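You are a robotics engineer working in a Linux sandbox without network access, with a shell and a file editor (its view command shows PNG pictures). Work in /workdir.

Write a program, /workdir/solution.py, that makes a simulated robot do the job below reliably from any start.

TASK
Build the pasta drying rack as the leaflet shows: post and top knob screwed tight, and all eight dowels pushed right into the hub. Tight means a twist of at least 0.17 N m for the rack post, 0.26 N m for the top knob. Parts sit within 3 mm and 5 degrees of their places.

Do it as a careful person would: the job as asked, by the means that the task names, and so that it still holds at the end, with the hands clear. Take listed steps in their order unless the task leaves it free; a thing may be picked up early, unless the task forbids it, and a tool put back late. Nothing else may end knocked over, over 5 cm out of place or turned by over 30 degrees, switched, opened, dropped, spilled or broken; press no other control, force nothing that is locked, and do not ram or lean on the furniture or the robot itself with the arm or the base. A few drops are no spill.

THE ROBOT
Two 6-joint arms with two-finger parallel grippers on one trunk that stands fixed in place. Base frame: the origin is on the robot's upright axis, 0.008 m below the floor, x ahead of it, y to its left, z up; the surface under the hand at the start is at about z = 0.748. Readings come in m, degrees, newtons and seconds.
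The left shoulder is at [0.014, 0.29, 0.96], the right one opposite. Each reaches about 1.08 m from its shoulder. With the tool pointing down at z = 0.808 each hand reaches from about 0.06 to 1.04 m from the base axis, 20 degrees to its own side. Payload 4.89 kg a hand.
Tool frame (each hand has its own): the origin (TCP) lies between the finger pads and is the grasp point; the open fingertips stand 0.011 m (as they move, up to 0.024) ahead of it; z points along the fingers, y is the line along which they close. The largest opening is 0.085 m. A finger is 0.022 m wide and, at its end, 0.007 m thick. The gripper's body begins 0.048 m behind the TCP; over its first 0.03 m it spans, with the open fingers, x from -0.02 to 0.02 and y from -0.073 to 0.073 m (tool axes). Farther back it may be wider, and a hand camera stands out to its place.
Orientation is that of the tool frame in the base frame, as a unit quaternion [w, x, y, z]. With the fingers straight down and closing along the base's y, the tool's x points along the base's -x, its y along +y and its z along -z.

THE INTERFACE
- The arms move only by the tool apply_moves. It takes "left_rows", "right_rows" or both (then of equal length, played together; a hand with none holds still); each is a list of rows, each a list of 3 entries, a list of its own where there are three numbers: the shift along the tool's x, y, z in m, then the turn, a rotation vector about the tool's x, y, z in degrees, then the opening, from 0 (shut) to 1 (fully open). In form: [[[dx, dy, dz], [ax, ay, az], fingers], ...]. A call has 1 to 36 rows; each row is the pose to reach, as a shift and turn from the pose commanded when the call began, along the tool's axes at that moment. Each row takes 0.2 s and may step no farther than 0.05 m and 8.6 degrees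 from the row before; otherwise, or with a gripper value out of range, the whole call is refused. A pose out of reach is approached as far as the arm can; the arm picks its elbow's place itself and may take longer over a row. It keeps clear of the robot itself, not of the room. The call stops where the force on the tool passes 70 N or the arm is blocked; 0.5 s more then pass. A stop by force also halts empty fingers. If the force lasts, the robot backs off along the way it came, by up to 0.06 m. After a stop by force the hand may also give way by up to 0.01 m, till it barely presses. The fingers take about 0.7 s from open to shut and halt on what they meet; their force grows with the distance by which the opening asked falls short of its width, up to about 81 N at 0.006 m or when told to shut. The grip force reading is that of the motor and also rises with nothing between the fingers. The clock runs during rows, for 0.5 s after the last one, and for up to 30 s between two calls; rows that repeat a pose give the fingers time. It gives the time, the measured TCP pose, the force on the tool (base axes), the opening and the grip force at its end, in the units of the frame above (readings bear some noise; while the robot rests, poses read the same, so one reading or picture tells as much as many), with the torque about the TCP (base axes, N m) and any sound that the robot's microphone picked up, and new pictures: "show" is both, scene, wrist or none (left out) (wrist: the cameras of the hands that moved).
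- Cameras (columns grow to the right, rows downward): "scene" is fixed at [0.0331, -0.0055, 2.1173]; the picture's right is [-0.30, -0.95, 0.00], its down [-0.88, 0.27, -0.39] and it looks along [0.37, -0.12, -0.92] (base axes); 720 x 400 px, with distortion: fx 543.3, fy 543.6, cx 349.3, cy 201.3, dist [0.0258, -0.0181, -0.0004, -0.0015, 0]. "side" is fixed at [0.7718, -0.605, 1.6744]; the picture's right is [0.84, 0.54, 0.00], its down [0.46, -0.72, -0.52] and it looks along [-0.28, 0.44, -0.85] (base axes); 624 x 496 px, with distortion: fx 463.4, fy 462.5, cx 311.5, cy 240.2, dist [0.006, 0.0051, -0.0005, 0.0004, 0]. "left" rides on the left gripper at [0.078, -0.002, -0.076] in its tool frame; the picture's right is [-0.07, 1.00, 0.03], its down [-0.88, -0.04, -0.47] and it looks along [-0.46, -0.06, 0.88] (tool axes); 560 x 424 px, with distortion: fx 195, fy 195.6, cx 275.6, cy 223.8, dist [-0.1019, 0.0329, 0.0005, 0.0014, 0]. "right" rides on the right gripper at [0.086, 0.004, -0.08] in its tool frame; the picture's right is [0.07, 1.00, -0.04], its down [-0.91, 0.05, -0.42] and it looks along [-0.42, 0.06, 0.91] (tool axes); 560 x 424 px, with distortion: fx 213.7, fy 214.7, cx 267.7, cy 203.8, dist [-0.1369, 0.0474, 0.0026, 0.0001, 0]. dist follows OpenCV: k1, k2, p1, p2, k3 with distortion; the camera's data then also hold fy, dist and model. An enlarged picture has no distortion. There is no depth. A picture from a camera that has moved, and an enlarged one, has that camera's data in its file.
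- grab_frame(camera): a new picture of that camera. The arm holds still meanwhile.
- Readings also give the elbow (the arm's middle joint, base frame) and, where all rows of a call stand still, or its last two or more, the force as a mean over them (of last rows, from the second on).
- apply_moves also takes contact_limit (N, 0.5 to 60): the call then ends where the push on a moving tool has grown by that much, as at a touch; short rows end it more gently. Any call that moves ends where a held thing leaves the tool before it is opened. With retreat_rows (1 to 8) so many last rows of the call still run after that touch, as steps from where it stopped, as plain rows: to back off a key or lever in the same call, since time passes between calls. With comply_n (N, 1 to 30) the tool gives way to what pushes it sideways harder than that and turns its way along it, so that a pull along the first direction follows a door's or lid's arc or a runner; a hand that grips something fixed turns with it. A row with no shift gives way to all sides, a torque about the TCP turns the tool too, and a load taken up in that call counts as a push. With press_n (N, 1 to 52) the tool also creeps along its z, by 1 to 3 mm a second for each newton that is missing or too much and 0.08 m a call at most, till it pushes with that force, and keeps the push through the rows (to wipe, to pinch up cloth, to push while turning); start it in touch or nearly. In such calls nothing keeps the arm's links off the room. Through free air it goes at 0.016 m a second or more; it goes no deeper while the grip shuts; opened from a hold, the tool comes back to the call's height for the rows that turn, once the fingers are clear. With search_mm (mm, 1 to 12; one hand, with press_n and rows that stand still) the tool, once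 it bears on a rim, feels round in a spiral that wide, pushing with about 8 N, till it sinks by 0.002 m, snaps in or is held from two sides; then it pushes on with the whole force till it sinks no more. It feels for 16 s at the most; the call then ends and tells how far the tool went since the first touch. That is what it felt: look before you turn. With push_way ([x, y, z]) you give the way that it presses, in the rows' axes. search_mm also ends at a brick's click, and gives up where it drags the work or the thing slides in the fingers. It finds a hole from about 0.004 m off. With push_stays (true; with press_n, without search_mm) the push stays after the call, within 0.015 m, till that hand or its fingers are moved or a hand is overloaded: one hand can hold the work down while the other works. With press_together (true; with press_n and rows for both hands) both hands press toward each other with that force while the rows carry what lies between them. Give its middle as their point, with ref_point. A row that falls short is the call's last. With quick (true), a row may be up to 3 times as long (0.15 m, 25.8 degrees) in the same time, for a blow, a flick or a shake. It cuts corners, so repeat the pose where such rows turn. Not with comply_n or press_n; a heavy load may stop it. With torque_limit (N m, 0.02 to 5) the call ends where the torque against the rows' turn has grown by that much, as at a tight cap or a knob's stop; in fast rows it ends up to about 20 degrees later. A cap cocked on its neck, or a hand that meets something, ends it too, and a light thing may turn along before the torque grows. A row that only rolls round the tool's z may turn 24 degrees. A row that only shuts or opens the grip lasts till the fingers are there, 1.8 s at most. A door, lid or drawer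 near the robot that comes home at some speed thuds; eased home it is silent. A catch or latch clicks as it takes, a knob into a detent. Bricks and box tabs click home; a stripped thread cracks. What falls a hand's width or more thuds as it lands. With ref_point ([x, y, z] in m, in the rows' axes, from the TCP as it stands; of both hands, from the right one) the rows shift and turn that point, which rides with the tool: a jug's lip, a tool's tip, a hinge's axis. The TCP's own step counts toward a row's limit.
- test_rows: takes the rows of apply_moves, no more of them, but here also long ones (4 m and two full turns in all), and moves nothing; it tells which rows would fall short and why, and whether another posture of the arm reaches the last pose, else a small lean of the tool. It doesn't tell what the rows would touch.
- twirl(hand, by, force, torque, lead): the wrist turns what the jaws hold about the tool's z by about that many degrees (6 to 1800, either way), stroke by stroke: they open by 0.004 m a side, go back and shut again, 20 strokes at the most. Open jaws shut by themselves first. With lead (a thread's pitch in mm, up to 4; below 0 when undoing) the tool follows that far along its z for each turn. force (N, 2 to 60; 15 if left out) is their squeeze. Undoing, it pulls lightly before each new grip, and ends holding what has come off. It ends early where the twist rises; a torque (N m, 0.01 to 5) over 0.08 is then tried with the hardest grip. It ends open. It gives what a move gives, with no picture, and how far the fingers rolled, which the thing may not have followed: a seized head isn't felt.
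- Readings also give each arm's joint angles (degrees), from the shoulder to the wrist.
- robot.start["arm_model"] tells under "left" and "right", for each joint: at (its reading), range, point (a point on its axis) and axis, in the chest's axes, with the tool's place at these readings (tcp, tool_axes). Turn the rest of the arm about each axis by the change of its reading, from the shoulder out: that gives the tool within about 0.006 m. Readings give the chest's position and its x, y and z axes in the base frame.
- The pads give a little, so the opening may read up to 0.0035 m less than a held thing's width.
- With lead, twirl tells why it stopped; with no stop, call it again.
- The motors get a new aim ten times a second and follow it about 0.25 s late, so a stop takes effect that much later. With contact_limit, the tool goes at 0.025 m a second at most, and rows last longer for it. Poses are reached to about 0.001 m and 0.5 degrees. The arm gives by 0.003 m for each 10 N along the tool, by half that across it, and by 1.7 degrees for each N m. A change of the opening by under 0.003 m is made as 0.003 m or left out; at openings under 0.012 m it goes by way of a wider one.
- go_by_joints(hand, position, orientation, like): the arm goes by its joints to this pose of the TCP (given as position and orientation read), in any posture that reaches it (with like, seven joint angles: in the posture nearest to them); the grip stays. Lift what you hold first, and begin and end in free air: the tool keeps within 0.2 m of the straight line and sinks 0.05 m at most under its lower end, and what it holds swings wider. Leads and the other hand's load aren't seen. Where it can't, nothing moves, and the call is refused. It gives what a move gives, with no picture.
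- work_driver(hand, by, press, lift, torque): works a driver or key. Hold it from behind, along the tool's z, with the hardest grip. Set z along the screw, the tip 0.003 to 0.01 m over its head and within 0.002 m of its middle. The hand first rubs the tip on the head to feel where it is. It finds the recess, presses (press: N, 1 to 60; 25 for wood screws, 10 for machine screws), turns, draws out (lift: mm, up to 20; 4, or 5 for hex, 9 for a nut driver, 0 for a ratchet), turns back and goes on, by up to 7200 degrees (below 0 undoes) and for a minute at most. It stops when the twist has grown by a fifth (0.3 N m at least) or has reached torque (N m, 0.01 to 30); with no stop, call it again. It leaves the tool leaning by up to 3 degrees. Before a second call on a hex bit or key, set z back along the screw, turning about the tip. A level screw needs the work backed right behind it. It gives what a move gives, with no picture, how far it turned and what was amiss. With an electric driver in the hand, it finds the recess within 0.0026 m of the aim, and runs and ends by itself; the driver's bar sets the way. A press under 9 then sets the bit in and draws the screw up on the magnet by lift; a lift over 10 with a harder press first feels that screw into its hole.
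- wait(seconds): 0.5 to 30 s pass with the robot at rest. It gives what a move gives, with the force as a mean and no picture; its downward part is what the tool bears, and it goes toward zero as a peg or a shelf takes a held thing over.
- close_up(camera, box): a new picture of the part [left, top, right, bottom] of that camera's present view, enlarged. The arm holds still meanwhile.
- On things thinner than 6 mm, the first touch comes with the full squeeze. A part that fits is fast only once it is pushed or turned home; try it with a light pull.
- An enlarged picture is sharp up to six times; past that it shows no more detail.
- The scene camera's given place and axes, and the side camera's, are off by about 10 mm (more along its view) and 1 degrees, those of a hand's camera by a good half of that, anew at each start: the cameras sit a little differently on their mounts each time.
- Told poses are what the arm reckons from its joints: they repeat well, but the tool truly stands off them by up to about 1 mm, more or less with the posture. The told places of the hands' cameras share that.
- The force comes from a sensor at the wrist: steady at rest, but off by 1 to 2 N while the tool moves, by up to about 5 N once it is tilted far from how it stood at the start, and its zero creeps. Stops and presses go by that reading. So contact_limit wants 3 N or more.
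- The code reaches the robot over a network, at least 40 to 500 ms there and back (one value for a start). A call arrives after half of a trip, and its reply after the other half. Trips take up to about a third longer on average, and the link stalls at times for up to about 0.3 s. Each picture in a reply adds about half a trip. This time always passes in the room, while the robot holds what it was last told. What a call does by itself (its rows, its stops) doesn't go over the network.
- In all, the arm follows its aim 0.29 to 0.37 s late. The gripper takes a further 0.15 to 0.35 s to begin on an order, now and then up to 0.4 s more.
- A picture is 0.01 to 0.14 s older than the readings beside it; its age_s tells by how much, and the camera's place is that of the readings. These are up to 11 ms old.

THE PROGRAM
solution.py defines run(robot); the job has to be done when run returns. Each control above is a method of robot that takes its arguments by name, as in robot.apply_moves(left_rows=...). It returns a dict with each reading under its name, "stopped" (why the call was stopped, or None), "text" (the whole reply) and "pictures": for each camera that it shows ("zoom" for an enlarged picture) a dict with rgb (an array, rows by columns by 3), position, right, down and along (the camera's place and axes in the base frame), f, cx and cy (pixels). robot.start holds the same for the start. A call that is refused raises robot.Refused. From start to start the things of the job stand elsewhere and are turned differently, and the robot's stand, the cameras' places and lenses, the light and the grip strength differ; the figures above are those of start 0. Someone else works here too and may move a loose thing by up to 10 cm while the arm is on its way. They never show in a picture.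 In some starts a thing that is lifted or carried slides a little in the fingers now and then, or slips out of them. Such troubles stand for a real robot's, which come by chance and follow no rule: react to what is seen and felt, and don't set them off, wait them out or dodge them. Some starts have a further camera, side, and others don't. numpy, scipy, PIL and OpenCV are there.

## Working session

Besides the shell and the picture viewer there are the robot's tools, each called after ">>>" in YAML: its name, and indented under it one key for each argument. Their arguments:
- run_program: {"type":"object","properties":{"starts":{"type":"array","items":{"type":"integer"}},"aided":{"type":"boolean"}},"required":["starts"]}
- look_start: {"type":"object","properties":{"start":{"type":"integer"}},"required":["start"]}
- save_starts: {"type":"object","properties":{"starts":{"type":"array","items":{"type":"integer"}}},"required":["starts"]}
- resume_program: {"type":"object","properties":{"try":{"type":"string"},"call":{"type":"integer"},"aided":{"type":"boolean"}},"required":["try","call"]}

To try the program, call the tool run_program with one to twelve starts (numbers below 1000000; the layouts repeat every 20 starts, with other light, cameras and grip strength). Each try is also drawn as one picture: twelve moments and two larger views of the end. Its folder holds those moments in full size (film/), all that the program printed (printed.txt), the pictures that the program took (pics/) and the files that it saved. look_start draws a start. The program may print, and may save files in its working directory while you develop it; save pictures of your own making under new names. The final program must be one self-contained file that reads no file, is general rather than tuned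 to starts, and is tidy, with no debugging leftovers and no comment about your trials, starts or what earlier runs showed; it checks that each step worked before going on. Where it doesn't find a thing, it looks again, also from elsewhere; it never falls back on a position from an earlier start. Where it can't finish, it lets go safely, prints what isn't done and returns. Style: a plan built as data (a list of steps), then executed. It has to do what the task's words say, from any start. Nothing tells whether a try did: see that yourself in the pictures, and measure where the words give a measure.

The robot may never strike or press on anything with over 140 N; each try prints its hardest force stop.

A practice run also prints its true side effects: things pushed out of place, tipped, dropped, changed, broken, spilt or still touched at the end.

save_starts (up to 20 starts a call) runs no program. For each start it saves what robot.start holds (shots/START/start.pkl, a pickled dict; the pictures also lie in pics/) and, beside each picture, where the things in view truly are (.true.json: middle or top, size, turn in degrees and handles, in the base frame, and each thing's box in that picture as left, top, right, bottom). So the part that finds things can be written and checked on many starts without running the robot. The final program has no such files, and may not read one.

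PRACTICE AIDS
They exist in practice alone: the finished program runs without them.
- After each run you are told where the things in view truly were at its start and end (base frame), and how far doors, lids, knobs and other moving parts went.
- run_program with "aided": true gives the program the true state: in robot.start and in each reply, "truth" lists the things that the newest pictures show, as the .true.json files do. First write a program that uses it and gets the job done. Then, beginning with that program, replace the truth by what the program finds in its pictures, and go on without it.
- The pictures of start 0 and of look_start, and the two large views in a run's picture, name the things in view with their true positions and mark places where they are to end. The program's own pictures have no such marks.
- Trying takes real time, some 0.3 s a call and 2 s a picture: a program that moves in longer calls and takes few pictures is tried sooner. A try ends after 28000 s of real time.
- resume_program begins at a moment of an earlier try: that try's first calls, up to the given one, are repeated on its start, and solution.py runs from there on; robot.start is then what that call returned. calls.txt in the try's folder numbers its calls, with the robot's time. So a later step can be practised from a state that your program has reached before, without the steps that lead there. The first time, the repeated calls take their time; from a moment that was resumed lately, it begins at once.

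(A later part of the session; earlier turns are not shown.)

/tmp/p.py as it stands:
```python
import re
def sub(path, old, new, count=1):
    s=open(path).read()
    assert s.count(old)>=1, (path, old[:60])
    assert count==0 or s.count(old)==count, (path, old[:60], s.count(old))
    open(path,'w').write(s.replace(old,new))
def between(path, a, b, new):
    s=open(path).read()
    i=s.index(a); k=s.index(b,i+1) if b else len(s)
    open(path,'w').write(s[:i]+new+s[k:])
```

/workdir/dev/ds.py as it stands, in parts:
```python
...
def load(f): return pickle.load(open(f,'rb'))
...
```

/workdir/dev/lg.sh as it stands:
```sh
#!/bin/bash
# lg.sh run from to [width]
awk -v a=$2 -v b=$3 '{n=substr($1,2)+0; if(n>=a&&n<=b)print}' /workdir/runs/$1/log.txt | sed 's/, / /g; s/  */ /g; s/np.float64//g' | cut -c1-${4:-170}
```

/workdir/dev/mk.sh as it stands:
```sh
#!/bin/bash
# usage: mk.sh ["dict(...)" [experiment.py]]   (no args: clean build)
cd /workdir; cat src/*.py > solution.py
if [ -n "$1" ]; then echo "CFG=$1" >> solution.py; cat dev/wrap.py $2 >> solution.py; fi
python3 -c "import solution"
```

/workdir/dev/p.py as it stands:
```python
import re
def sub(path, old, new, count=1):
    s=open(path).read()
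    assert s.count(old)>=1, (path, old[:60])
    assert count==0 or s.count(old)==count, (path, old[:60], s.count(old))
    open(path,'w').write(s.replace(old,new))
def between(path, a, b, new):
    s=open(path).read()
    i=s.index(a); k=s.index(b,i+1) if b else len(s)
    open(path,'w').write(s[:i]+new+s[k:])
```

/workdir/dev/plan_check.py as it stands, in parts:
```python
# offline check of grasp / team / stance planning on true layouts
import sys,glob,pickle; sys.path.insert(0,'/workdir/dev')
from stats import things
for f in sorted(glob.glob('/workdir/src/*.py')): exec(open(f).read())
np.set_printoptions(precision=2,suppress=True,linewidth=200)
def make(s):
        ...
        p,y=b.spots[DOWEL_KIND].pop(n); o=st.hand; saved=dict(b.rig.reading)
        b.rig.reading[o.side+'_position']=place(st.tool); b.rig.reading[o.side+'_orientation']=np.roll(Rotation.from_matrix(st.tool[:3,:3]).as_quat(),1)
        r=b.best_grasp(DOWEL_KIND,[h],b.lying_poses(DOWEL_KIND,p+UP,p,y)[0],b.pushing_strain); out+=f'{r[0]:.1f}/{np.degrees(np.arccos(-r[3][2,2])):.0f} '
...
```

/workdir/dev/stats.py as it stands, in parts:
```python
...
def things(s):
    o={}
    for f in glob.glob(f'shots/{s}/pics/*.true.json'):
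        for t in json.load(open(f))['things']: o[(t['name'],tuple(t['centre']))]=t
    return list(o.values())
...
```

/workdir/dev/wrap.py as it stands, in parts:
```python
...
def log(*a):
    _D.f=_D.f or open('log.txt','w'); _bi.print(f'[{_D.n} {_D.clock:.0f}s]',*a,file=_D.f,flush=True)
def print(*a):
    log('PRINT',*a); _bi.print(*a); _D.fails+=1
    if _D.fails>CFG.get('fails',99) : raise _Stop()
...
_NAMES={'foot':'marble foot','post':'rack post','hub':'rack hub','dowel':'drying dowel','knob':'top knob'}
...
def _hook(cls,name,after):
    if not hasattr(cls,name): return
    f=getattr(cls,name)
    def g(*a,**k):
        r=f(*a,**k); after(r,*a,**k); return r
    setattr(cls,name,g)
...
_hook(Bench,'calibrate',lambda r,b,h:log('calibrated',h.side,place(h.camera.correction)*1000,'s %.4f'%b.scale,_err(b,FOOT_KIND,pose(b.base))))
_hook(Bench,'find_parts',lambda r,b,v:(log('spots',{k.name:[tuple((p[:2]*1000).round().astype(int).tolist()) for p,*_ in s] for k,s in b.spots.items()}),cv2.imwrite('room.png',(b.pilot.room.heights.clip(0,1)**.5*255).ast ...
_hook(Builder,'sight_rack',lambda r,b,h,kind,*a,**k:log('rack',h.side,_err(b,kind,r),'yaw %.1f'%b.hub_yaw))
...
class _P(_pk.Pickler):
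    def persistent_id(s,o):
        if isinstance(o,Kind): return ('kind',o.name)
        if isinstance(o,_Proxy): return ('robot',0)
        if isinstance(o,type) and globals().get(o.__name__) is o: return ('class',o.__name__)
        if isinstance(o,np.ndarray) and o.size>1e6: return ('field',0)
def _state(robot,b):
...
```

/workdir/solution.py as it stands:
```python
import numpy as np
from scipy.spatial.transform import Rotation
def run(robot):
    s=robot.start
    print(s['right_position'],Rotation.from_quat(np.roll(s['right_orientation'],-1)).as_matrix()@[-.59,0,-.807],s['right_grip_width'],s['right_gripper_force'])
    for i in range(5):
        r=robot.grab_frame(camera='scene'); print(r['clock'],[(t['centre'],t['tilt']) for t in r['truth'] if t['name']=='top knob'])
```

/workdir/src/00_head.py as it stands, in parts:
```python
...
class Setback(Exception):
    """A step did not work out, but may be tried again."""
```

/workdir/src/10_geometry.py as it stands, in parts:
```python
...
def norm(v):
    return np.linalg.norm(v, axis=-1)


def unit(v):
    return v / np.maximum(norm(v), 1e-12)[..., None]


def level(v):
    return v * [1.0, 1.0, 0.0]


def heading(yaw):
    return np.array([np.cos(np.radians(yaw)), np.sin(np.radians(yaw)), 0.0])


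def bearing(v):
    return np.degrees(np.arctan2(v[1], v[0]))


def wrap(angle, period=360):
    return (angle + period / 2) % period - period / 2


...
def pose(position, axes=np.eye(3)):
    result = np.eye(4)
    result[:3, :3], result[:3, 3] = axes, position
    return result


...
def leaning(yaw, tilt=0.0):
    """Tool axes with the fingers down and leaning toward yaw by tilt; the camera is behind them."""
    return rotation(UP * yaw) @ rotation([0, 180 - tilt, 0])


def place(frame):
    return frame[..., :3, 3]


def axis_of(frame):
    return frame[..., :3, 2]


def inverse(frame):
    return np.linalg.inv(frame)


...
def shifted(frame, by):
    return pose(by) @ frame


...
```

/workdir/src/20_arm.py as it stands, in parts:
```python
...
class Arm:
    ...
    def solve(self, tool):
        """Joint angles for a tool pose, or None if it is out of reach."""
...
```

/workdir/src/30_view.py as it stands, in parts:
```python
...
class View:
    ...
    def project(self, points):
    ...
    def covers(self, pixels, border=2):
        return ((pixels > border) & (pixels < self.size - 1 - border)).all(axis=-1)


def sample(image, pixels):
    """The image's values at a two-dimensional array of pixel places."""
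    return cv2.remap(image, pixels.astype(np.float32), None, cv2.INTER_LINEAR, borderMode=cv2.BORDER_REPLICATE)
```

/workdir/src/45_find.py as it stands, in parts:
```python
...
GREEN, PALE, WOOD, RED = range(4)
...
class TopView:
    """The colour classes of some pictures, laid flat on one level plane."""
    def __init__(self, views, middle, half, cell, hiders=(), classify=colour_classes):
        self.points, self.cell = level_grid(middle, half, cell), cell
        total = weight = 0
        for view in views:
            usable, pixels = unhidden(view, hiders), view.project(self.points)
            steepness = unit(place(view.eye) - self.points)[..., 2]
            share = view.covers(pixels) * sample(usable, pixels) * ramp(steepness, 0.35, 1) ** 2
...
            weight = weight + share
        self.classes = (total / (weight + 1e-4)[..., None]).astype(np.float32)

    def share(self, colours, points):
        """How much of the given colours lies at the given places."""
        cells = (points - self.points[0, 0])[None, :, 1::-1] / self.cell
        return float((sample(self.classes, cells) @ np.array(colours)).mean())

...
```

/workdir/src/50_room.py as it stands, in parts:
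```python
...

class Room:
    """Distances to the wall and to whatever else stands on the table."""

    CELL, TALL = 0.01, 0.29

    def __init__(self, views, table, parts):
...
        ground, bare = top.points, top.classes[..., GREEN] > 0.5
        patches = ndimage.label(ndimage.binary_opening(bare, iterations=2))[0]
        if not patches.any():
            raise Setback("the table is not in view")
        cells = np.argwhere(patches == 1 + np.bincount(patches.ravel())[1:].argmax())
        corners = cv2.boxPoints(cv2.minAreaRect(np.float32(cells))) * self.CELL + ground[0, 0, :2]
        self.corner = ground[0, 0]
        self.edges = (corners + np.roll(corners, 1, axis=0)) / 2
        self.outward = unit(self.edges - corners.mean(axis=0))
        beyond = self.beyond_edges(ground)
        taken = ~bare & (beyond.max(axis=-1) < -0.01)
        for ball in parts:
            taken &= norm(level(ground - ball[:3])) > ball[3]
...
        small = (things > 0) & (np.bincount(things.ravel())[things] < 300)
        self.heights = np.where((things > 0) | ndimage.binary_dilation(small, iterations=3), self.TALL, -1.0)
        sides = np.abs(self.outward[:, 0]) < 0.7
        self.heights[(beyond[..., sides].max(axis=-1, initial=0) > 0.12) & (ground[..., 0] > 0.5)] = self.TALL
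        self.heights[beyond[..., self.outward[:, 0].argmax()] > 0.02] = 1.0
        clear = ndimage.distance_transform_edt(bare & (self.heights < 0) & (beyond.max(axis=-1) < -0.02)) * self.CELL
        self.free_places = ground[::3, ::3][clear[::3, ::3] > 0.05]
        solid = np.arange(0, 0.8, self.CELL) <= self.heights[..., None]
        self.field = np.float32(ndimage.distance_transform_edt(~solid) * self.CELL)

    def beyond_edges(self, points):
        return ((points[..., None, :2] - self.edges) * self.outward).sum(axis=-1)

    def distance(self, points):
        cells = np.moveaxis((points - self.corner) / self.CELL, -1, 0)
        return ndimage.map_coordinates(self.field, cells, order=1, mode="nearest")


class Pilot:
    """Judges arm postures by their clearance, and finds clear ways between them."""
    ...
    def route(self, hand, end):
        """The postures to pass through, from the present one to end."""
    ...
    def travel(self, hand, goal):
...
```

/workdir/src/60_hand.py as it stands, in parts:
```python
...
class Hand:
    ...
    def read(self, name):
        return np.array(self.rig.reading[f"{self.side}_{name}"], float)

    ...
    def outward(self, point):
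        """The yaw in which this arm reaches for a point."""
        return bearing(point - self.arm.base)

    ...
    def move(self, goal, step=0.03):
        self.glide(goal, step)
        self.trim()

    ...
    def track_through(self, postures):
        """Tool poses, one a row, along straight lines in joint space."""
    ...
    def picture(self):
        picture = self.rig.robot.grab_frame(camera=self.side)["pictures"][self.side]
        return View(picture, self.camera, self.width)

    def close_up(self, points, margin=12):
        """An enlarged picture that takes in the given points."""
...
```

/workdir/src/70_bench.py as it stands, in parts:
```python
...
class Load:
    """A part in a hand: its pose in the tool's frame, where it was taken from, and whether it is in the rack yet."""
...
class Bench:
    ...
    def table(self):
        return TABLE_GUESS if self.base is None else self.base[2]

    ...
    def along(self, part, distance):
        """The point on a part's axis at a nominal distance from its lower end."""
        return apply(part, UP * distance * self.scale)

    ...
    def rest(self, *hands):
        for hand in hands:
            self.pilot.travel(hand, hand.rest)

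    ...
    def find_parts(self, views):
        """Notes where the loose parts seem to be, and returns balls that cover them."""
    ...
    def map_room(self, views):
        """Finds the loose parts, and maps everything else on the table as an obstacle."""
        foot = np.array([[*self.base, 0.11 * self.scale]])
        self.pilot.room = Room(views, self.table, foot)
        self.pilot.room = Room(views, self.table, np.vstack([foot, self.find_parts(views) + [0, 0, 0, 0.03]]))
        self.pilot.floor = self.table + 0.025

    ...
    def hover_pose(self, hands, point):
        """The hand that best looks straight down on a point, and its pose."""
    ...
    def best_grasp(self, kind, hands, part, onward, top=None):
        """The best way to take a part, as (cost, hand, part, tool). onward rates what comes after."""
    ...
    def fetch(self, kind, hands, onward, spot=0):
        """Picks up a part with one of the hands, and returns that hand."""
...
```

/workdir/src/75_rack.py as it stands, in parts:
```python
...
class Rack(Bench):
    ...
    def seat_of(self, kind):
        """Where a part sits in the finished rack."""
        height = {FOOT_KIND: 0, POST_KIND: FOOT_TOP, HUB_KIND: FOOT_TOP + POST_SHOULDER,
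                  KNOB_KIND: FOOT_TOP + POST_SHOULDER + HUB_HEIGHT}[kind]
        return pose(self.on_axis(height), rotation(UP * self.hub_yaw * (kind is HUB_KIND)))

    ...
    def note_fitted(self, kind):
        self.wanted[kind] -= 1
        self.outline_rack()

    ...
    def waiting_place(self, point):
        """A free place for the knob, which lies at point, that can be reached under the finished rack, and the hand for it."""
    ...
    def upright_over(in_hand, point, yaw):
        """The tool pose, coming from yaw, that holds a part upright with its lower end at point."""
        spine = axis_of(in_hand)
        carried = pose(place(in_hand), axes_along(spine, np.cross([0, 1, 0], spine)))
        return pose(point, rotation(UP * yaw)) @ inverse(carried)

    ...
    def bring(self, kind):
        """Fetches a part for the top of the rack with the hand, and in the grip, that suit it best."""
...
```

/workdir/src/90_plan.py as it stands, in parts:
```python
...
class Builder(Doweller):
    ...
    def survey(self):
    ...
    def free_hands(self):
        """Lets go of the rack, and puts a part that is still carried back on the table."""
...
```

```bash
cd /workdir && cat > dev/st.py <<'E'
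# load a saved Builder state offline
import sys,glob,pickle; sys.path.insert(0,'/workdir/dev')
for f in sorted(glob.glob('/workdir/src/*.py')): exec(open(f).read())
np.set_printoptions(precision=3,suppress=True,linewidth=200)
KINDS={k.name:k for k in(FOOT_KIND,POST_KIND,HUB_KIND,DOWEL_KIND,KNOB_KIND)}
def state(run,step,n=0):
    class U(pickle.Unpickler):
        def persistent_load(s,i): return {'kind':lambda:KINDS[i[1]],'robot':lambda:None,'class':lambda:globals()[i[1]],'field':lambda:None}[i[0]]()
    b=U(open(sorted(glob.glob(f'/workdir/runs/{run}/state/{step:02d}_*'))[n],'rb')).load()[2]; r=b.pilot.room
    r.field=np.float32(ndimage.distance_transform_edt(~(np.arange(0,.8,.01)<=r.heights[...,None]))*.01); return b
def put(h,tool):
    h.rig.reading[h.side+'_position']=place(tool); h.rig.reading[h.side+'_orientation']=np.roll(Rotation.from_matrix(tool[:3,:3]).as_quat(),1); h.aim=tool
E
cat > /tmp/t.py <<'E'
from st import *
b=state('023_start110',1); point=level(b.spots[KNOB_KIND][0][0])+UP*b.table
at,h=b.waiting_place(point); print(at,b.pilot.room.beyond_edges(at))
c,h,part,tool=b.best_grasp(KNOB_KIND,[h],pose(point),lambda *_:0); print(c,axis_of(tool))
h.load=Load(KNOB_KIND,inverse(tool)@part,part,.033,b.scale); h.opening=0; h.rig.reading['right_grip_width']=.033; put(h,shifted(tool,UP*.07))
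goal=shifted(b.upright_over(h.load.in_hand,at,h.outward(at)),UP*.06)
for i,t in enumerate(h.track_through(b.pilot.route(h,h.arm.solve(goal)))):
    if i%2: print(i+1,place(t@h.load.in_hand),axis_of(t@h.load.in_hand))
E
PYTHONPATH=dev python3 /tmp/t.py
```

```text
Traceback (most recent call last):
  File "/tmp/t.py", line 1, in <module>
    from st import *
  File "/workdir/dev/st.py", line 3, in <module>
    for f in sorted(glob.glob('/workdir/src/*.py')): exec(open(f).read())
                                                     ~~~~^^^^^^^^^^^^^^^^
  File "<string>", line 10, in <module>
ModuleNotFoundError: No module named 'cv2'
```

```bash
cd /workdir && echo $PYTHONPATH; cp /tmp/t.py dev/t.py; python3 dev/t.py
```

```text
[ 0.69  -0.5    0.736] [-1.096 -0.093 -0.101 -0.601]
3.4751071751444744 [-0.527  0.26  -0.809]
2 [ 0.787 -0.212  0.858] [-0.032  0.111  0.993]
4 [ 0.802 -0.246  0.913] [-0.037  0.213  0.976]
6 [ 0.812 -0.28   0.969] [-0.018  0.295  0.955]
8 [ 0.815 -0.313  1.023] [0.018 0.349 0.937]
10 [ 0.813 -0.344  1.077] [0.064 0.376 0.924]
12 [ 0.811 -0.374  1.117] [0.11  0.375 0.92 ]
14 [ 0.835 -0.407  1.05 ] [0.145 0.352 0.925]
16 [ 0.842 -0.44   0.978] [0.17  0.304 0.937]
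18 [ 0.828 -0.467  0.913] [0.171 0.238 0.956]
20 [ 0.797 -0.487  0.859] [0.145 0.161 0.976]
22 [ 0.751 -0.498  0.82 ] [0.09  0.081 0.993]
24 [ 0.69  -0.5    0.796] [-0.  0.  1.]
```

```bash
cd /workdir && cat > dev/e_drop.py <<'E'
def experiment(b,robot):
    b.survey(); rng=np.random.default_rng(int(b.base[0]*1e5)); data=[]
    def truth(): return robot.grab_frame(camera='scene')['truth']
    def drop(kind,n):
        hands=b.hands; before=[t['centre'] for t in truth() if t['name']==_NAMES[kind.name]]
        h=b.fetch(kind,hands,lambda *_:0); step=(0.04,0.015)[n%2]; H=rng.uniform(0.0,0.25)
        way=unit(unit(level(b.base-place(h.aim)))+UP); p0=shifted(h.aim,UP*H); h.move(p0)
        rows=h.rows([shifted(p0,way*step*k) for k in range(1,7)])
        for r in rows[1:]: r[2]=(h.width+0.012)/0.085
        h.load=None; h.opening=h.width+0.012; b.rig.reading=robot.apply_moves(**{h.side+'_rows':rows}); h.aim=h.now
        at=place(p0)+way*step*3; b.rest(h); robot.wait(seconds=4)
        T=[t for t in truth() if t['name']==_NAMES[kind.name] and min([norm(np.array(t['centre'])-c) for c in before]+[1])>0.003]
        log('DROP',kind.name,'h %.2f'%(at[2]-b.table),'v',step*5,[('d %.2f'%norm(level(t['centre']-at)),'z %.0f'%((t['centre'][2]-b.table)*1000),'tilt',t['tilt']) for t in T] or 'GONE')
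        for t in T:
            try:
                p=np.array(t['centre']); hand,tool=b.hover_pose(hands,p); b.pilot.travel(hand,tool); V=[hand.picture(),hand.close_up([p+(kind.length/2+.02)*heading(y) for y in range(0,360,45)])]
                b.pilot.travel(hand,pose(p+UP*.13,leaning(hand.outward(p)+60))); V.append(hand.close_up([p+(kind.length/2+.02)*heading(y) for y in range(0,360,45)])); b.rest(hand)
                data.append(dict(kind=kind.name,truth=t,base=b.base,scale=b.scale,views=[{**{k:x for k,x in v.__dict__.items() if k!='camera'},'correction':v.camera.correction} for v in V])); _pk.dump(data,open('drops.pkl','wb'))
            except Setback as e: log('ERR',e)
        return T
    for kind in (KNOB_KIND,HUB_KIND):
        for n in range(1,7):
            try: T=drop(kind,n)
            except Setback as e: log('ERR',e); b.free_hands(); break
            if not T or T[0]['tilt']>5 or T[0]['centre'][2]>b.table+.025: break
            b.spots[kind]=[(np.array(T[0]['centre']),0)]
    for n,kind in enumerate([DOWEL_KIND]*8+[POST_KIND]):
        try: drop(kind,n)
        except Setback as e: log('ERR',e); b.free_hands(); b.spots[kind]=b.spots[kind][1:]
E
dev/mk.sh "dict()" dev/e_drop.py
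```

```text
(no output)
```

>>> run_program:
  starts: [102,103,104,107,116]
  aided: true

```text
start 102: the program ran to its end; ended at 337 s after 161 calls; force stops 0; side effects: rack arm4 is still touched; rack arm0 was dropped, not set down; picture: runs/025_start102/film.png
truly, at the start (base frame, m): marble foot middle [0.572, -0.246, 0.764], turned 64.0 degrees; rack hub middle [0.507, -0.018, 0.768], turned -88.0 degrees; drying dowel middle [0.683, 0.142, 0.772], turned -76.0 degrees; drying dowel middle [0.696, 0.102, 0.772], turned -76.0 degrees; drying dowel middle [0.709, 0.061, 0.772], turned -76.0 degrees; drying dowel middle [0.713, 0.018, 0.772], turned -76.0 degrees; drying dowel middle [0.407, -0.48, 0.772], turned -138.0 degrees; drying dowel middle [0.378, -0.51, 0.772], turned -138.0 degrees; drying dowel middle [0.342, -0.535, 0.772], turned -138.0 degrees; drying dowel middle [0.313, -0.565, 0.772], turned -138.0 degrees; rack post middle [0.434, -0.275, 0.781], turned -13.0 degrees; top knob middle [0.609, -0.463, 0.765], turned 29.0 degrees; dowel cradle middle [0.36, -0.523, 0.76], turned -138.0 degrees; pink salt rock middle [0.504, -0.751, 0.803], turned 52.0 degrees; dowel cradle middle [0.701, 0.081, 0.76], turned -76.0 degrees; post cradle middle [0.44, -0.251, 0.763], turned -13.0 degrees
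truly, at the end (base frame, m): 
CRASH

start 103: the program ran to its end; ended at 524 s after 276 calls; force stops 0; side effects: rack hub was dropped, not set down; rack post was dropped, not set down; rack arm0 was dropped, not set down; picture: runs/025_start103/film.png
truly, at the start (base frame, m): marble foot middle [0.682, 0.086, 0.755], turned 96.0 degrees; rack hub middle [0.654, 0.261, 0.759], turned -96.0 degrees; drying dowel middle [0.606, 0.478, 0.763], turned -97.0 degrees; drying dowel middle [0.603, 0.435, 0.763], turned -97.0 degrees; drying dowel middle [0.601, 0.393, 0.763], turned -97.0 degrees; drying dowel middle [0.589, 0.351, 0.763], turned -97.0 degrees; drying dowel middle [0.524, -0.193, 0.763], turned -65.0 degrees; drying dowel middle [0.544, -0.229, 0.763], turned -65.0 degrees; drying dowel middle [0.557, -0.272, 0.763], turned -65.0 degrees; drying dowel middle [0.577, -0.308, 0.763], turned -65.0 degrees; rack post middle [0.496, 0.044, 0.771], turned -146.0 degrees; top knob middle [0.659, -0.141, 0.756], turned -59.0 degrees; dowel cradle middle [0.551, -0.251, 0.75], turned -65.0 degrees; chilli oil bottle middle [0.475, -0.469, 0.839], turned 80.0 degrees; dowel cradle middle [0.601, 0.414, 0.75], turned -97.0 degrees; post cradle middle [0.482, 0.064, 0.754], turned 34.0 degrees
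truly, at the end (base frame, m): marble foot middle [0.682, 0.086, 0.755], turned 96.0 degrees; rack hub middle [0.673, 0.156, 0.78], turned -116.0 degrees; drying dowel middle [0.629, 0.388, 0.762], turned 82.0 degrees; drying dowel middle [0.619, 0.37, 0.762], turned -98.0 degrees; drying dowel middle [0.668, 0.286, 0.745], turned 126.0 degrees; drying dowel middle [0.589, 0.35, 0.762], turned -97.0 degrees; drying dowel middle [0.463, -0.034, 0.745], turned -69.0 degrees; drying dowel middle [0.544, -0.23, 0.762], turned -65.0 degrees; drying dowel middle [0.565, -0.242, 0.762], turned -65.0 degrees; drying dowel middle [0.623, -0.266, 0.762], turned 69.0 degrees; rack post middle [0.541, 0.026, 0.754], turned -146.0 degrees; top knob middle [0.489, -0.049, 0.756], turned 177.0 degrees; chilli oil bottle middle [0.475, -0.469, 0.839], turned 80.0 degrees

start 104: the program ran to its end; ended at 601 s after 287 calls; force stops 0; side effects: rack post was dropped, not set down; rack hub was dropped, not set down; rack arm7 was dropped, not set down; picture: runs/025_start104/film.png
truly, at the start (base frame, m): marble foot middle [0.731, 0.085, 0.755], turned -178.0 degrees; rack hub middle [0.777, 0.263, 0.759], turned 91.0 degrees; drying dowel middle [0.513, 0.382, 0.763], turned -80.0 degrees; drying dowel middle [0.524, 0.339, 0.763], turned -80.0 degrees; drying dowel middle [0.535, 0.295, 0.763], turned -80.0 degrees; drying dowel middle [0.536, 0.25, 0.763], turned -80.0 degrees; drying dowel middle [0.748, -0.154, 0.763], turned -62.0 degrees; drying dowel middle [0.771, -0.19, 0.763], turned -62.0 degrees; drying dowel middle [0.787, -0.234, 0.763], turned -62.0 degrees; drying dowel middle [0.81, -0.272, 0.763], turned -62.0 degrees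; rack post middle [0.549, 0.07, 0.772], turned -156.0 degrees; top knob middle [0.867, 0.032, 0.756], turned 67.0 degrees; post cradle middle [0.537, 0.093, 0.754], turned 25.0 degrees; dowel cradle middle [0.528, 0.316, 0.75], turned -80.0 degrees; dowel cradle middle [0.779, -0.212, 0.75], turned -62.0 degrees
truly, at the end (base frame, m): marble foot middle [0.731, 0.085, 0.755], turned -178.0 degrees; rack hub middle [0.813, 0.192, 0.764], turned 113.0 degrees; drying dowel middle [0.523, 0.361, 0.763], turned 101.0 degrees; drying dowel middle [0.57, 0.323, 0.763], turned 105.0 degrees; drying dowel middle [0.55, 0.279, 0.763], turned -80.0 degrees; drying dowel middle [0.569, 0.194, 0.747], turned 59.0 degrees; drying dowel middle [0.739, -0.085, 0.745], turned -62.0 degrees; drying dowel middle [0.767, -0.166, 0.763], turned 118.0 degrees; drying dowel middle [0.779, -0.174, 0.768], turned -63.0 degrees; drying dowel middle [0.805, -0.25, 0.763], turned -62.0 degrees; rack post middle [0.609, 0.06, 0.754], turned -153.0 degrees; top knob middle [0.801, 0.058, 0.779], turned 70.0 degrees

start 107: the program ran to its end; ended at 111 s after 48 calls; force stops 0; side effects: none; picture: runs/025_start107/film.png
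truly, at the start (base frame, m): marble foot middle [0.72, 0.109, 0.761], turned 125.0 degrees; rack hub middle [0.627, 0.259, 0.765], turned -88.0 degrees; drying dowel middle [0.648, 0.532, 0.769], turned -93.0 degrees; drying dowel middle [0.648, 0.492, 0.769], turned -93.0 degrees; drying dowel middle [0.648, 0.452, 0.769], turned -93.0 degrees; drying dowel middle [0.641, 0.412, 0.769], turned -93.0 degrees; drying dowel middle [0.592, -0.102, 0.769], turned -118.0 degrees; drying dowel middle [0.575, -0.139, 0.769], turned -118.0 degrees; drying dowel middle [0.552, -0.172, 0.769], turned -118.0 degrees; drying dowel middle [0.536, -0.208, 0.769], turned -118.0 degrees; rack post middle [0.511, 0.131, 0.777], turned -12.0 degrees; top knob middle [0.822, -0.027, 0.762], turned -147.0 degrees; dowel cradle middle [0.647, 0.472, 0.757], turned -93.0 degrees; dowel cradle middle [0.563, -0.156, 0.757], turned -118.0 degrees; pink salt rock middle [0.742, -0.272, 0.801], turned -54.0 degrees; leaflet middle [0.928, 0.387, 0.889], turned -81.0 degrees
truly, at the end (base frame, m): marble foot middle [0.72, 0.109, 0.761], turned 125.0 degrees; rack hub middle [0.627, 0.259, 0.765], turned -88.0 degrees; drying dowel middle [0.648, 0.532, 0.769], turned -93.0 degrees; drying dowel middle [0.648, 0.492, 0.769], turned -93.0 degrees; drying dowel middle [0.648, 0.452, 0.769], turned -93.0 degrees; drying dowel middle [0.641, 0.412, 0.769], turned -93.0 degrees; drying dowel middle [0.592, -0.102, 0.769], turned -118.0 degrees; drying dowel middle [0.575, -0.139, 0.769], turned -118.0 degrees; drying dowel middle [0.552, -0.172, 0.769], turned -118.0 degrees; drying dowel middle [0.536, -0.208, 0.769], turned -118.0 degrees; rack post middle [0.511, 0.131, 0.777], turned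 -12.0 degrees; top knob middle [0.714, -0.059, 0.762], turned 119.0 degrees; pink salt rock middle [0.742, -0.272, 0.801], turned -54.0 degrees; dowel cradle middle [0.563, -0.156, 0.757], turned -118.0 degrees; post cradle middle [0.516, 0.153, 0.76], turned -12.0 degrees; leaflet middle [0.928, 0.387, 0.889], turned -81.0 degrees
CRASH

start 116: the program ran to its end; ended at 214 s after 100 calls; force stops 0; side effects: rack arm2 is still touched; rack hub was dropped, not set down; picture: runs/025_start116/film.png
truly, at the start (base frame, m): marble foot middle [0.701, 0.089, 0.75], turned -90.0 degrees; rack hub middle [0.584, 0.283, 0.754], turned 32.0 degrees; drying dowel middle [0.615, 0.504, 0.758], turned -64.0 degrees; drying dowel middle [0.637, 0.466, 0.758], turned -64.0 degrees; drying dowel middle [0.66, 0.427, 0.758], turned -64.0 degrees; drying dowel middle [0.674, 0.385, 0.758], turned -64.0 degrees; drying dowel middle [0.696, -0.151, 0.758], turned -113.0 degrees; drying dowel middle [0.681, -0.193, 0.758], turned -113.0 degrees; drying dowel middle [0.657, -0.232, 0.758], turned -113.0 degrees; drying dowel middle [0.642, -0.274, 0.758], turned -113.0 degrees; rack post middle [0.557, 0.039, 0.767], turned 177.0 degrees; top knob middle [0.838, 0.04, 0.751], turned -168.0 degrees; post cradle middle [0.557, 0.064, 0.749], turned -3.0 degrees; dowel cradle middle [0.648, 0.445, 0.745], turned -64.0 degrees; dowel cradle middle [0.669, -0.213, 0.745], turned -113.0 degrees; leaflet middle [0.913, 0.382, 0.862], turned -83.0 degrees
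truly, at the end (base frame, m): marble foot middle [0.701, 0.089, 0.75], turned -90.0 degrees; rack hub middle [0.665, 0.144, 0.776], turned -42.0 degrees; drying dowel middle [0.615, 0.504, 0.758], turned -64.0 degrees; drying dowel middle [0.637, 0.466, 0.758], turned -64.0 degrees; drying dowel middle [0.66, 0.425, 0.951], turned -64.0 degrees; drying dowel middle [0.674, 0.385, 0.758], turned -64.0 degrees; drying dowel middle [0.696, -0.151, 0.758], turned -113.0 degrees; drying dowel middle [0.681, -0.193, 0.758], turned -113.0 degrees; drying dowel middle [0.657, -0.232, 0.758], turned -113.0 degrees; drying dowel middle [0.642, -0.274, 0.758], turned -113.0 degrees; rack post middle [0.557, 0.039, 0.767], turned 177.0 degrees; top knob middle [0.824, -0.01, 0.751], turned -169.0 degrees; dowel cradle middle [0.648, 0.445, 0.745], turned -64.0 degrees; chilli oil bottle middle [0.437, 0.563, 0.834], turned 42.0 degrees; leaflet middle [0.913, 0.382, 0.862], turned -83.0 degrees; post cradle middle [0.557, 0.064, 0.749], turned -3.0 degrees
CRASH
```

```bash
cd /workdir && for s in 102 103 104 107 116; do echo == $s; grep -hE 'DROP|ERR|Error|Refused' runs/025_start$s/log.txt | sed "s/[',]//g" | cut -c1-170; done
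```

```text
== 102
[50 111s] DROP knob h 0.25 v 0.075 [(d 0.12 z 16 tilt 0)]
[71 151s] DROP knob h 0.30 v 0.2 [(d 0.13 z 16 tilt 180)]
[92 192s] DROP hub h 0.30 v 0.075 GONE
[107 224s] DROP dowel h 0.21 v 0.2 GONE
[122 257s] DROP dowel h 0.29 v 0.075 GONE
[137 288s] DROP dowel h 0.25 v 0.2 GONE
[145 303s] ERR the fingers met something beside the dowel
Refused: row 1 steps farther than a row can; nothing moved
== 103
[50 107s] DROP knob h 0.30 v 0.075 [(d 0.12 z 17 tilt 180)]
[71 146s] DROP hub h 0.37 v 0.075 [(d 0.00 z 20 tilt 0)]
[93 191s] DROP hub h 0.23 v 0.2 [(d 0.01 z 41 tilt 0)]
[114 227s] DROP dowel h 0.29 v 0.2 [(d 0.17 z 6 tilt 90)]
[135 264s] DROP dowel h 0.19 v 0.075 [(d 0.02 z 23 tilt 90)]
[156 300s] DROP dowel h 0.33 v 0.2 [(d 0.02 z 23 tilt 90)]
[170 319s] ERR the fingers met something beside the dowel
[188 349s] DROP dowel h 0.37 v 0.2 [(d 0.03 z 23 tilt 90)]
[203 376s] ERR the fingers met something beside the dowel
[221 418s] DROP dowel h 0.35 v 0.2 [(d 0.06 z 24 tilt 90) (d 0.05 z 23 tilt 103)]
[248 464s] DROP dowel h 0.31 v 0.075 [(d 0.15 z 6 tilt 90)]
[270 512s] DROP post h 0.33 v 0.2 [(d 0.06 z 15 tilt 90)]
== 104
[50 114s] DROP knob h 0.30 v 0.075 [(d 0.04 z 40 tilt 0)]
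[71 159s] DROP hub h 0.27 v 0.075 [(d 0.01 z 20 tilt 0)]
[92 202s] DROP hub h 0.30 v 0.2 [(d 0.08 z 25 tilt 147)]
[113 248s] DROP dowel h 0.36 v 0.2 [(d 0.01 z 6 tilt 90)]
[134 292s] DROP dowel h 0.16 v 0.075 [(d 0.02 z 24 tilt 90)]
[155 336s] DROP dowel h 0.31 v 0.2 [(d 0.03 z 29 tilt 90)]
[176 380s] DROP dowel h 0.32 v 0.075 [(d 0.02 z 24 tilt 90)]
[197 424s] DROP dowel h 0.39 v 0.2 [(d 0.02 z 6 tilt 90)]
[218 465s] DROP dowel h 0.18 v 0.075 [(d 0.02 z 24 tilt 90)]
[239 506s] DROP dowel h 0.39 v 0.2 [(d 0.05 z 24 tilt 81)]
[260 546s] DROP dowel h 0.15 v 0.075 [(d 0.02 z 24 tilt 90)]
[281 587s] DROP post h 0.23 v 0.2 [(d 0.04 z 15 tilt 90)]
== 107
[47 107s] ERR the left hand was stopped on its way
    except Setback as e: log(ERRe); b.free_hands(); break
== 116
[42 102s] ERR the knob has moved
[60 137s] DROP hub h 0.18 v 0.075 [(d 0.06 z 20 tilt 0)]
[81 176s] DROP hub h 0.25 v 0.2 [(d 0.01 z 42 tilt 0)]
Refused: row 1 steps farther than a row can; nothing moved
```

```bash
cd /workdir && dev/lg.sh 025_start107 36 50 330 | head -12; dev/lg.sh 025_start116 36 42 200; dev/lg.sh 025_start116 92 100 300 | head; dev/lg.sh 023_start116 36 52 150; grep -h "locate knob" runs/023_start1*/log.txt | awk 'substr($1,2)+0<45' | cut -c1-50
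```

```text
[39 84s] locate knob at [821 -27 762] ax [-0. -0. 1.] sup 1.00 err [-1. 0.2 -0.5] true yaw -147.0 tilt 0
[39 84s] grasp cost 0.10 left z [ 0. -0. -1.]
[46 105s] fetched left w 0.0332 in_hand [ 0.065 0. 31.427] [ 0.008 -0. -1. ]
[47 107s] note ['heard: thud' 'stopped in row 4 (left hand): the held thing left the tool; the commanded pose is now the measured one']
[47 107s] ERR the left hand was stopped on its way
[48 111s] Traceback (most recent call last):
[48 111s] END real 90
[40 99s] locate knob at [838 40 751] ax [-0.001 0.001 1. ] sup 1.00 err [ 0. -0.4 0.2] true yaw -168.0 tilt 0
[40 99s] grasp cost 0.14 left z [ 0.16 -0.08 -0.98]
[42 102s] ERR the knob has moved
[98 212s] fetched right w 0.0124 in_hand [-86.679 0. 73.599] [ 0.843 -0. -0.538]
[99 214s] note ['right hand out of reach approached as far as the arm can: row 5 (row 5: joint 3 at its end (1 is at the shoulder); short by 0.009 m and 0.0 degrees)']
[99 214s] Traceback (most recent call last):
[99 214s] END real 147
[38 89s] locate knob at [839 39 752] ax [ 0. -0. 1.] sup 0.80 err [ 0.6 -0.8 0.7] true yaw -168.0 tilt 0
[38 89s] grasp cost 0.15 right z [ 0.15 0.09 -0.98]
[44 100s] fetched right w 0.0369 in_hand [ 4.289 0. 33.886] [-0.174 -0. -0.985]
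[46 108s] note ["stopped in row 23 (right hand): the force on the tool changed by as much as was asked; the commanded pose now lies on the row's line 
[51 112s] locate knob at [ 870 -229 752] ax [-0.001 -0. 1. ] sup 1.00 err [ 0.7 -0.3 0.5] true yaw 177.0 tilt 0
[51 112s] == STEP 2 stand the post on the foot's stud real 101
[38 88s] locate knob at [ 610 -464  765] ax [-0.00
[38 85s] locate knob at [ 658 -141  755] ax [0. 0.
[38 86s] locate knob at [867  33 756] ax [ 0.001 -
[38 91s] locate knob at [586 -99 762] ax [-0. -0. 
[38 84s] locate knob at [821 -27 762] ax [-0.001 -
[38 76s] locate knob at [ 767 -178  752] ax [-0.00
[38 85s] locate knob at [ 941 -131  757] ax [0.001
[38 89s] locate knob at [839  39 752] ax [ 0. -0. 
```

```bash
cd /workdir && cat > dev/t.py <<'E'
from plan_check import *
import plan_check as pc, dataclasses
for s in range(20):
    b,g=make(s); out=f'{s} '
    b.fetch=lambda kind,hands,onward:b.best_grasp(kind,hands,b.part,onward)
    b.note_fitted(POST_KIND); b.note_fitted(HUB_KIND)
    hub, reach = b.along(b.seat_of(HUB_KIND), HOLE_HEIGHT), 0.17 * b.scale
    b.pilot.rack=np.vstack([b.pilot.rack,[[*(hub + heading(yaw) * reach*k), 0.013] for yaw in range(0, 360, 15) for k in(1,.7)]])
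    t=g('top knob')[0]; b.part=pose(level(np.array(t['centre']))+UP*b.table); d=place(b.part)-b.base
    out+=f'r {norm(d):.2f} at {bearing(d):.0f} tilt {t["tilt"]} '
    for tilts in (TOP_TILTS,(-45,-55)):
        object.__setattr__(KNOB_KIND,'tilts',tilts)
        r=b.bring(KNOB_KIND); out+=f'| {r[0]:.1f}{r[1].side[0]}{np.degrees(np.arccos(-r[3][2,2])):.0f} '
    print(out,flush=True)
print({(t['name'],t['tilt']) for s in range(60) for t in things(s) if t['name'] in('top knob','rack hub')})
E
python3 dev/t.py
```

```text
0 r 0.19 at -98 tilt 0 | 0.5r36 | 6.7r55 
1 r 0.22 at -131 tilt 0 | 0.4r20 | 6.4r45 
2 r 0.22 at -80 tilt 0 | 0.4r28 | 0.4r45 
3 r 0.23 at -96 tilt 0 | 0.4r10 | 6.3r45 
4 r 0.15 at -21 tilt 0 | 9.6r36 | 64.0l55 
5 r 0.17 at -136 tilt 0 | 0.6r36 | 7.9l55 
6 r 0.18 at -67 tilt 0 | 0.7r36 | 6.7r55 
7 r 0.17 at -53 tilt 0 | 14.1r36 | 45.8l55 
8 r 0.15 at -57 tilt 0 | 1.8r36 | 4.4r45 
9 r 0.22 at -61 tilt 0 | 0.5r20 | 6.3r45 
10 r 0.17 at -100 tilt 0 | 2.3r36 | 9.5r55 
11 r 0.13 at -70 tilt 0 | 2.2r36 | 10.3r45 
12 r 0.15 at -116 tilt 0 | 1.3r36 | 3.9r55 
13 r 0.12 at -52 tilt 0 | 7.0r36 | infl45 
14 r 0.18 at -66 tilt 0 | 0.7r36 | 7.6r55 
15 r 0.15 at -74 tilt 0 | 0.8r36 | 8.2r55 
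16 r 0.15 at -20 tilt 0 | 9.4r36 | 8.9r55 
17 r 0.18 at -72 tilt 0 | 0.7r36 | 6.7r55 
18 r 0.21 at -32 tilt 0 | 0.6r28 | 6.4r55 
19 r 0.16 at -81 tilt 0 | 0.6r36 | 7.6r55 
{('top knob', 0), ('rack hub', 0)}
```

```bash
cd /workdir && python3 - <<'E'
import sys; sys.path.insert(0,'dev')
from p import *
f='src/50_room.py'
between(f,'class Room:','    def beyond_edges','''class Room:
    """Distances to the wall and to whatever else stands on the table."""

    CELL, LOW, TALL = 0.01, 0.1, 0.29

    def __init__(self, views, table):
        self.top = TopView(views, [0.7, 0, table], (0.7, 1.1), self.CELL, classify=classes_without_glass)
        self.corner, self.bare = self.top.points[0, 0], self.top.classes[..., GREEN] > 0.5
        patches = ndimage.label(ndimage.binary_opening(self.bare, iterations=2))[0]
        if not patches.any():
            raise Setback("the table is not in view")
        cells = np.argwhere(patches == 1 + np.bincount(patches.ravel())[1:].argmax())
        corners = cv2.boxPoints(cv2.minAreaRect(np.float32(cells))) * self.CELL + self.corner[:2]
        self.edges = (corners + np.roll(corners, 1, axis=0)) / 2
        self.outward = unit(self.edges - corners.mean(axis=0))
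        self.heights = self.free_places = self.field = None

    def map_obstacles(self, parts):
        """Takes all that hides the table for an obstacle, except where one of these balls covers it."""
        ground = self.top.points
        beyond = self.beyond_edges(ground)
        taken = ~self.bare & (beyond.max(axis=-1) < -0.01)
        for ball in parts:
            taken &= norm(level(ground - ball[:3])) > ball[3]
        things = ndimage.label(ndimage.binary_closing(ndimage.binary_opening(taken, np.ones((2, 2))), iterations=2))[0]
        self.heights = np.full(taken.shape, -1.0)
        for number in range(1, things.max() + 1):
            thing = things == number
            covered = ndimage.binary_dilation(thing, iterations=3) if thing.sum() < 300 else thing
            self.heights[covered] = np.maximum(self.heights[covered], self.height_over(ground[thing]))
        sides = np.abs(self.outward[:, 0]) < 0.7
        self.heights[(beyond[..., sides].max(axis=-1, initial=0) > 0.12) & (ground[..., 0] > 0.5)] = self.TALL
        self.heights[beyond[..., self.outward[:, 0].argmax()] > 0.02] = 1.0
        clear = ndimage.distance_transform_edt(self.bare & (self.heights < 0)) * self.CELL
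        self.free_places = ground[::3, ::3][((clear > 0.05) & (beyond.max(axis=-1) < -0.07))[::3, ::3]]
        solid = np.arange(0, 0.8, self.CELL) <= self.heights[..., None]
        self.field = np.float32(ndimage.distance_transform_edt(~solid) * self.CELL)

    def height_over(self, ground):
        """The height by which the table has been seen through the air over each of these places."""
        points = ground + np.arange(self.LOW, self.TALL, self.CELL)[:, None, None] * UP
        through = [view.covers(view.project(points)) * sample(cv2.erode(green, np.ones((5, 5))), view.project(points))
                   for view, green in self.top.greens]
        solid = np.logical_and.accumulate(np.max(through, axis=0) < 0.7)
        return min(self.LOW + self.CELL * solid.any(axis=1).sum() * 1.5 + 0.01, self.TALL)

''')
f='src/45_find.py'
sub(f,"""        total = weight = 0
""","""        total, weight, self.greens = 0, 0, []
""")
sub(f,"""            total = total + sample(classify(view, usable), pixels) * share[..., None]
""","""            classes = classify(view, usable)
            self.greens.append((view, classes[..., GREEN] * usable))
            total = total + sample(classes, pixels) * share[..., None]
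""")
f='src/70_bench.py'
sub(f,"""        self.pilot.room = Room(views, self.table, foot)
        self.pilot.room = Room(views, self.table, np.vstack([foot, self.find_parts(views) + [0, 0, 0, 0.03]]))
""","""        self.pilot.room = Room(views, self.table)
        self.pilot.room.map_obstacles(np.vstack([foot, self.find_parts(views) + [0, 0, 0, 0.03]]))
""")
sub('dev/wrap.py',"""_hook(Bench,'find_parts',lambda r,b,v:(log('spots',{k.name:[tuple((p[:2]*1000).round().astype(int).tolist()) for p,*_ in s] for k,s in b.spots.items()}),cv2.imwrite('room.png',(b.pilot.room.heights.clip(0,1)**.5*255).astype(np.uint8)[::-1,::-1])))""",
"""_hook(Bench,'find_parts',lambda r,b,v:log('spots',{k.name:[tuple((p[:2]*1000).round().astype(int).tolist()) for p,*_ in s] for k,s in b.spots.items()}))
_hook(Bench,'map_room',lambda r,b,v:cv2.imwrite('room.png',(b.pilot.room.heights.clip(0,1)**.5*255).astype(np.uint8)[::-1,::-1]))""")
sub('dev/wrap.py',"if isinstance(o,np.ndarray) and o.size>1e6","if isinstance(o,TopView) or isinstance(o,np.ndarray) and o.size>1e6")
E
ls runs/023_start110/pics | head -44 | grep png | tr '\n' ' '; cat runs/023_start110/pics/002_*.json | head -c 600
```

```text
000_left.png 000_right.png 000_scene.png 000_side.png 002_right.png 005_left.png 007_left.png 011_right.png 016_zoom.png 017_left.png 019_zoom.png 021_zoom.png 024_zoom.png 026_zoom.png 027_left.png 031_zoom.png 032_right.png 035_zoom.png 037_zoom.png 040_zoom.png 042_zoom.png 043_right.png {"position": [0.3991, -0.4978, 1.2731], "right": [0.0291, 0.9992, 0.0296], "down": [0.8672, -0.04, 0.4963], "along": [0.4971, 0.0112, -0.8676], "f": 193.0, "cx": 273.1, "cy": 207.5, "fy": 193.3, "dist": [-0.1414, 0.0292, 0.0008, -0.0009, 0], "model": "radial", "age_s": 0.082}
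```

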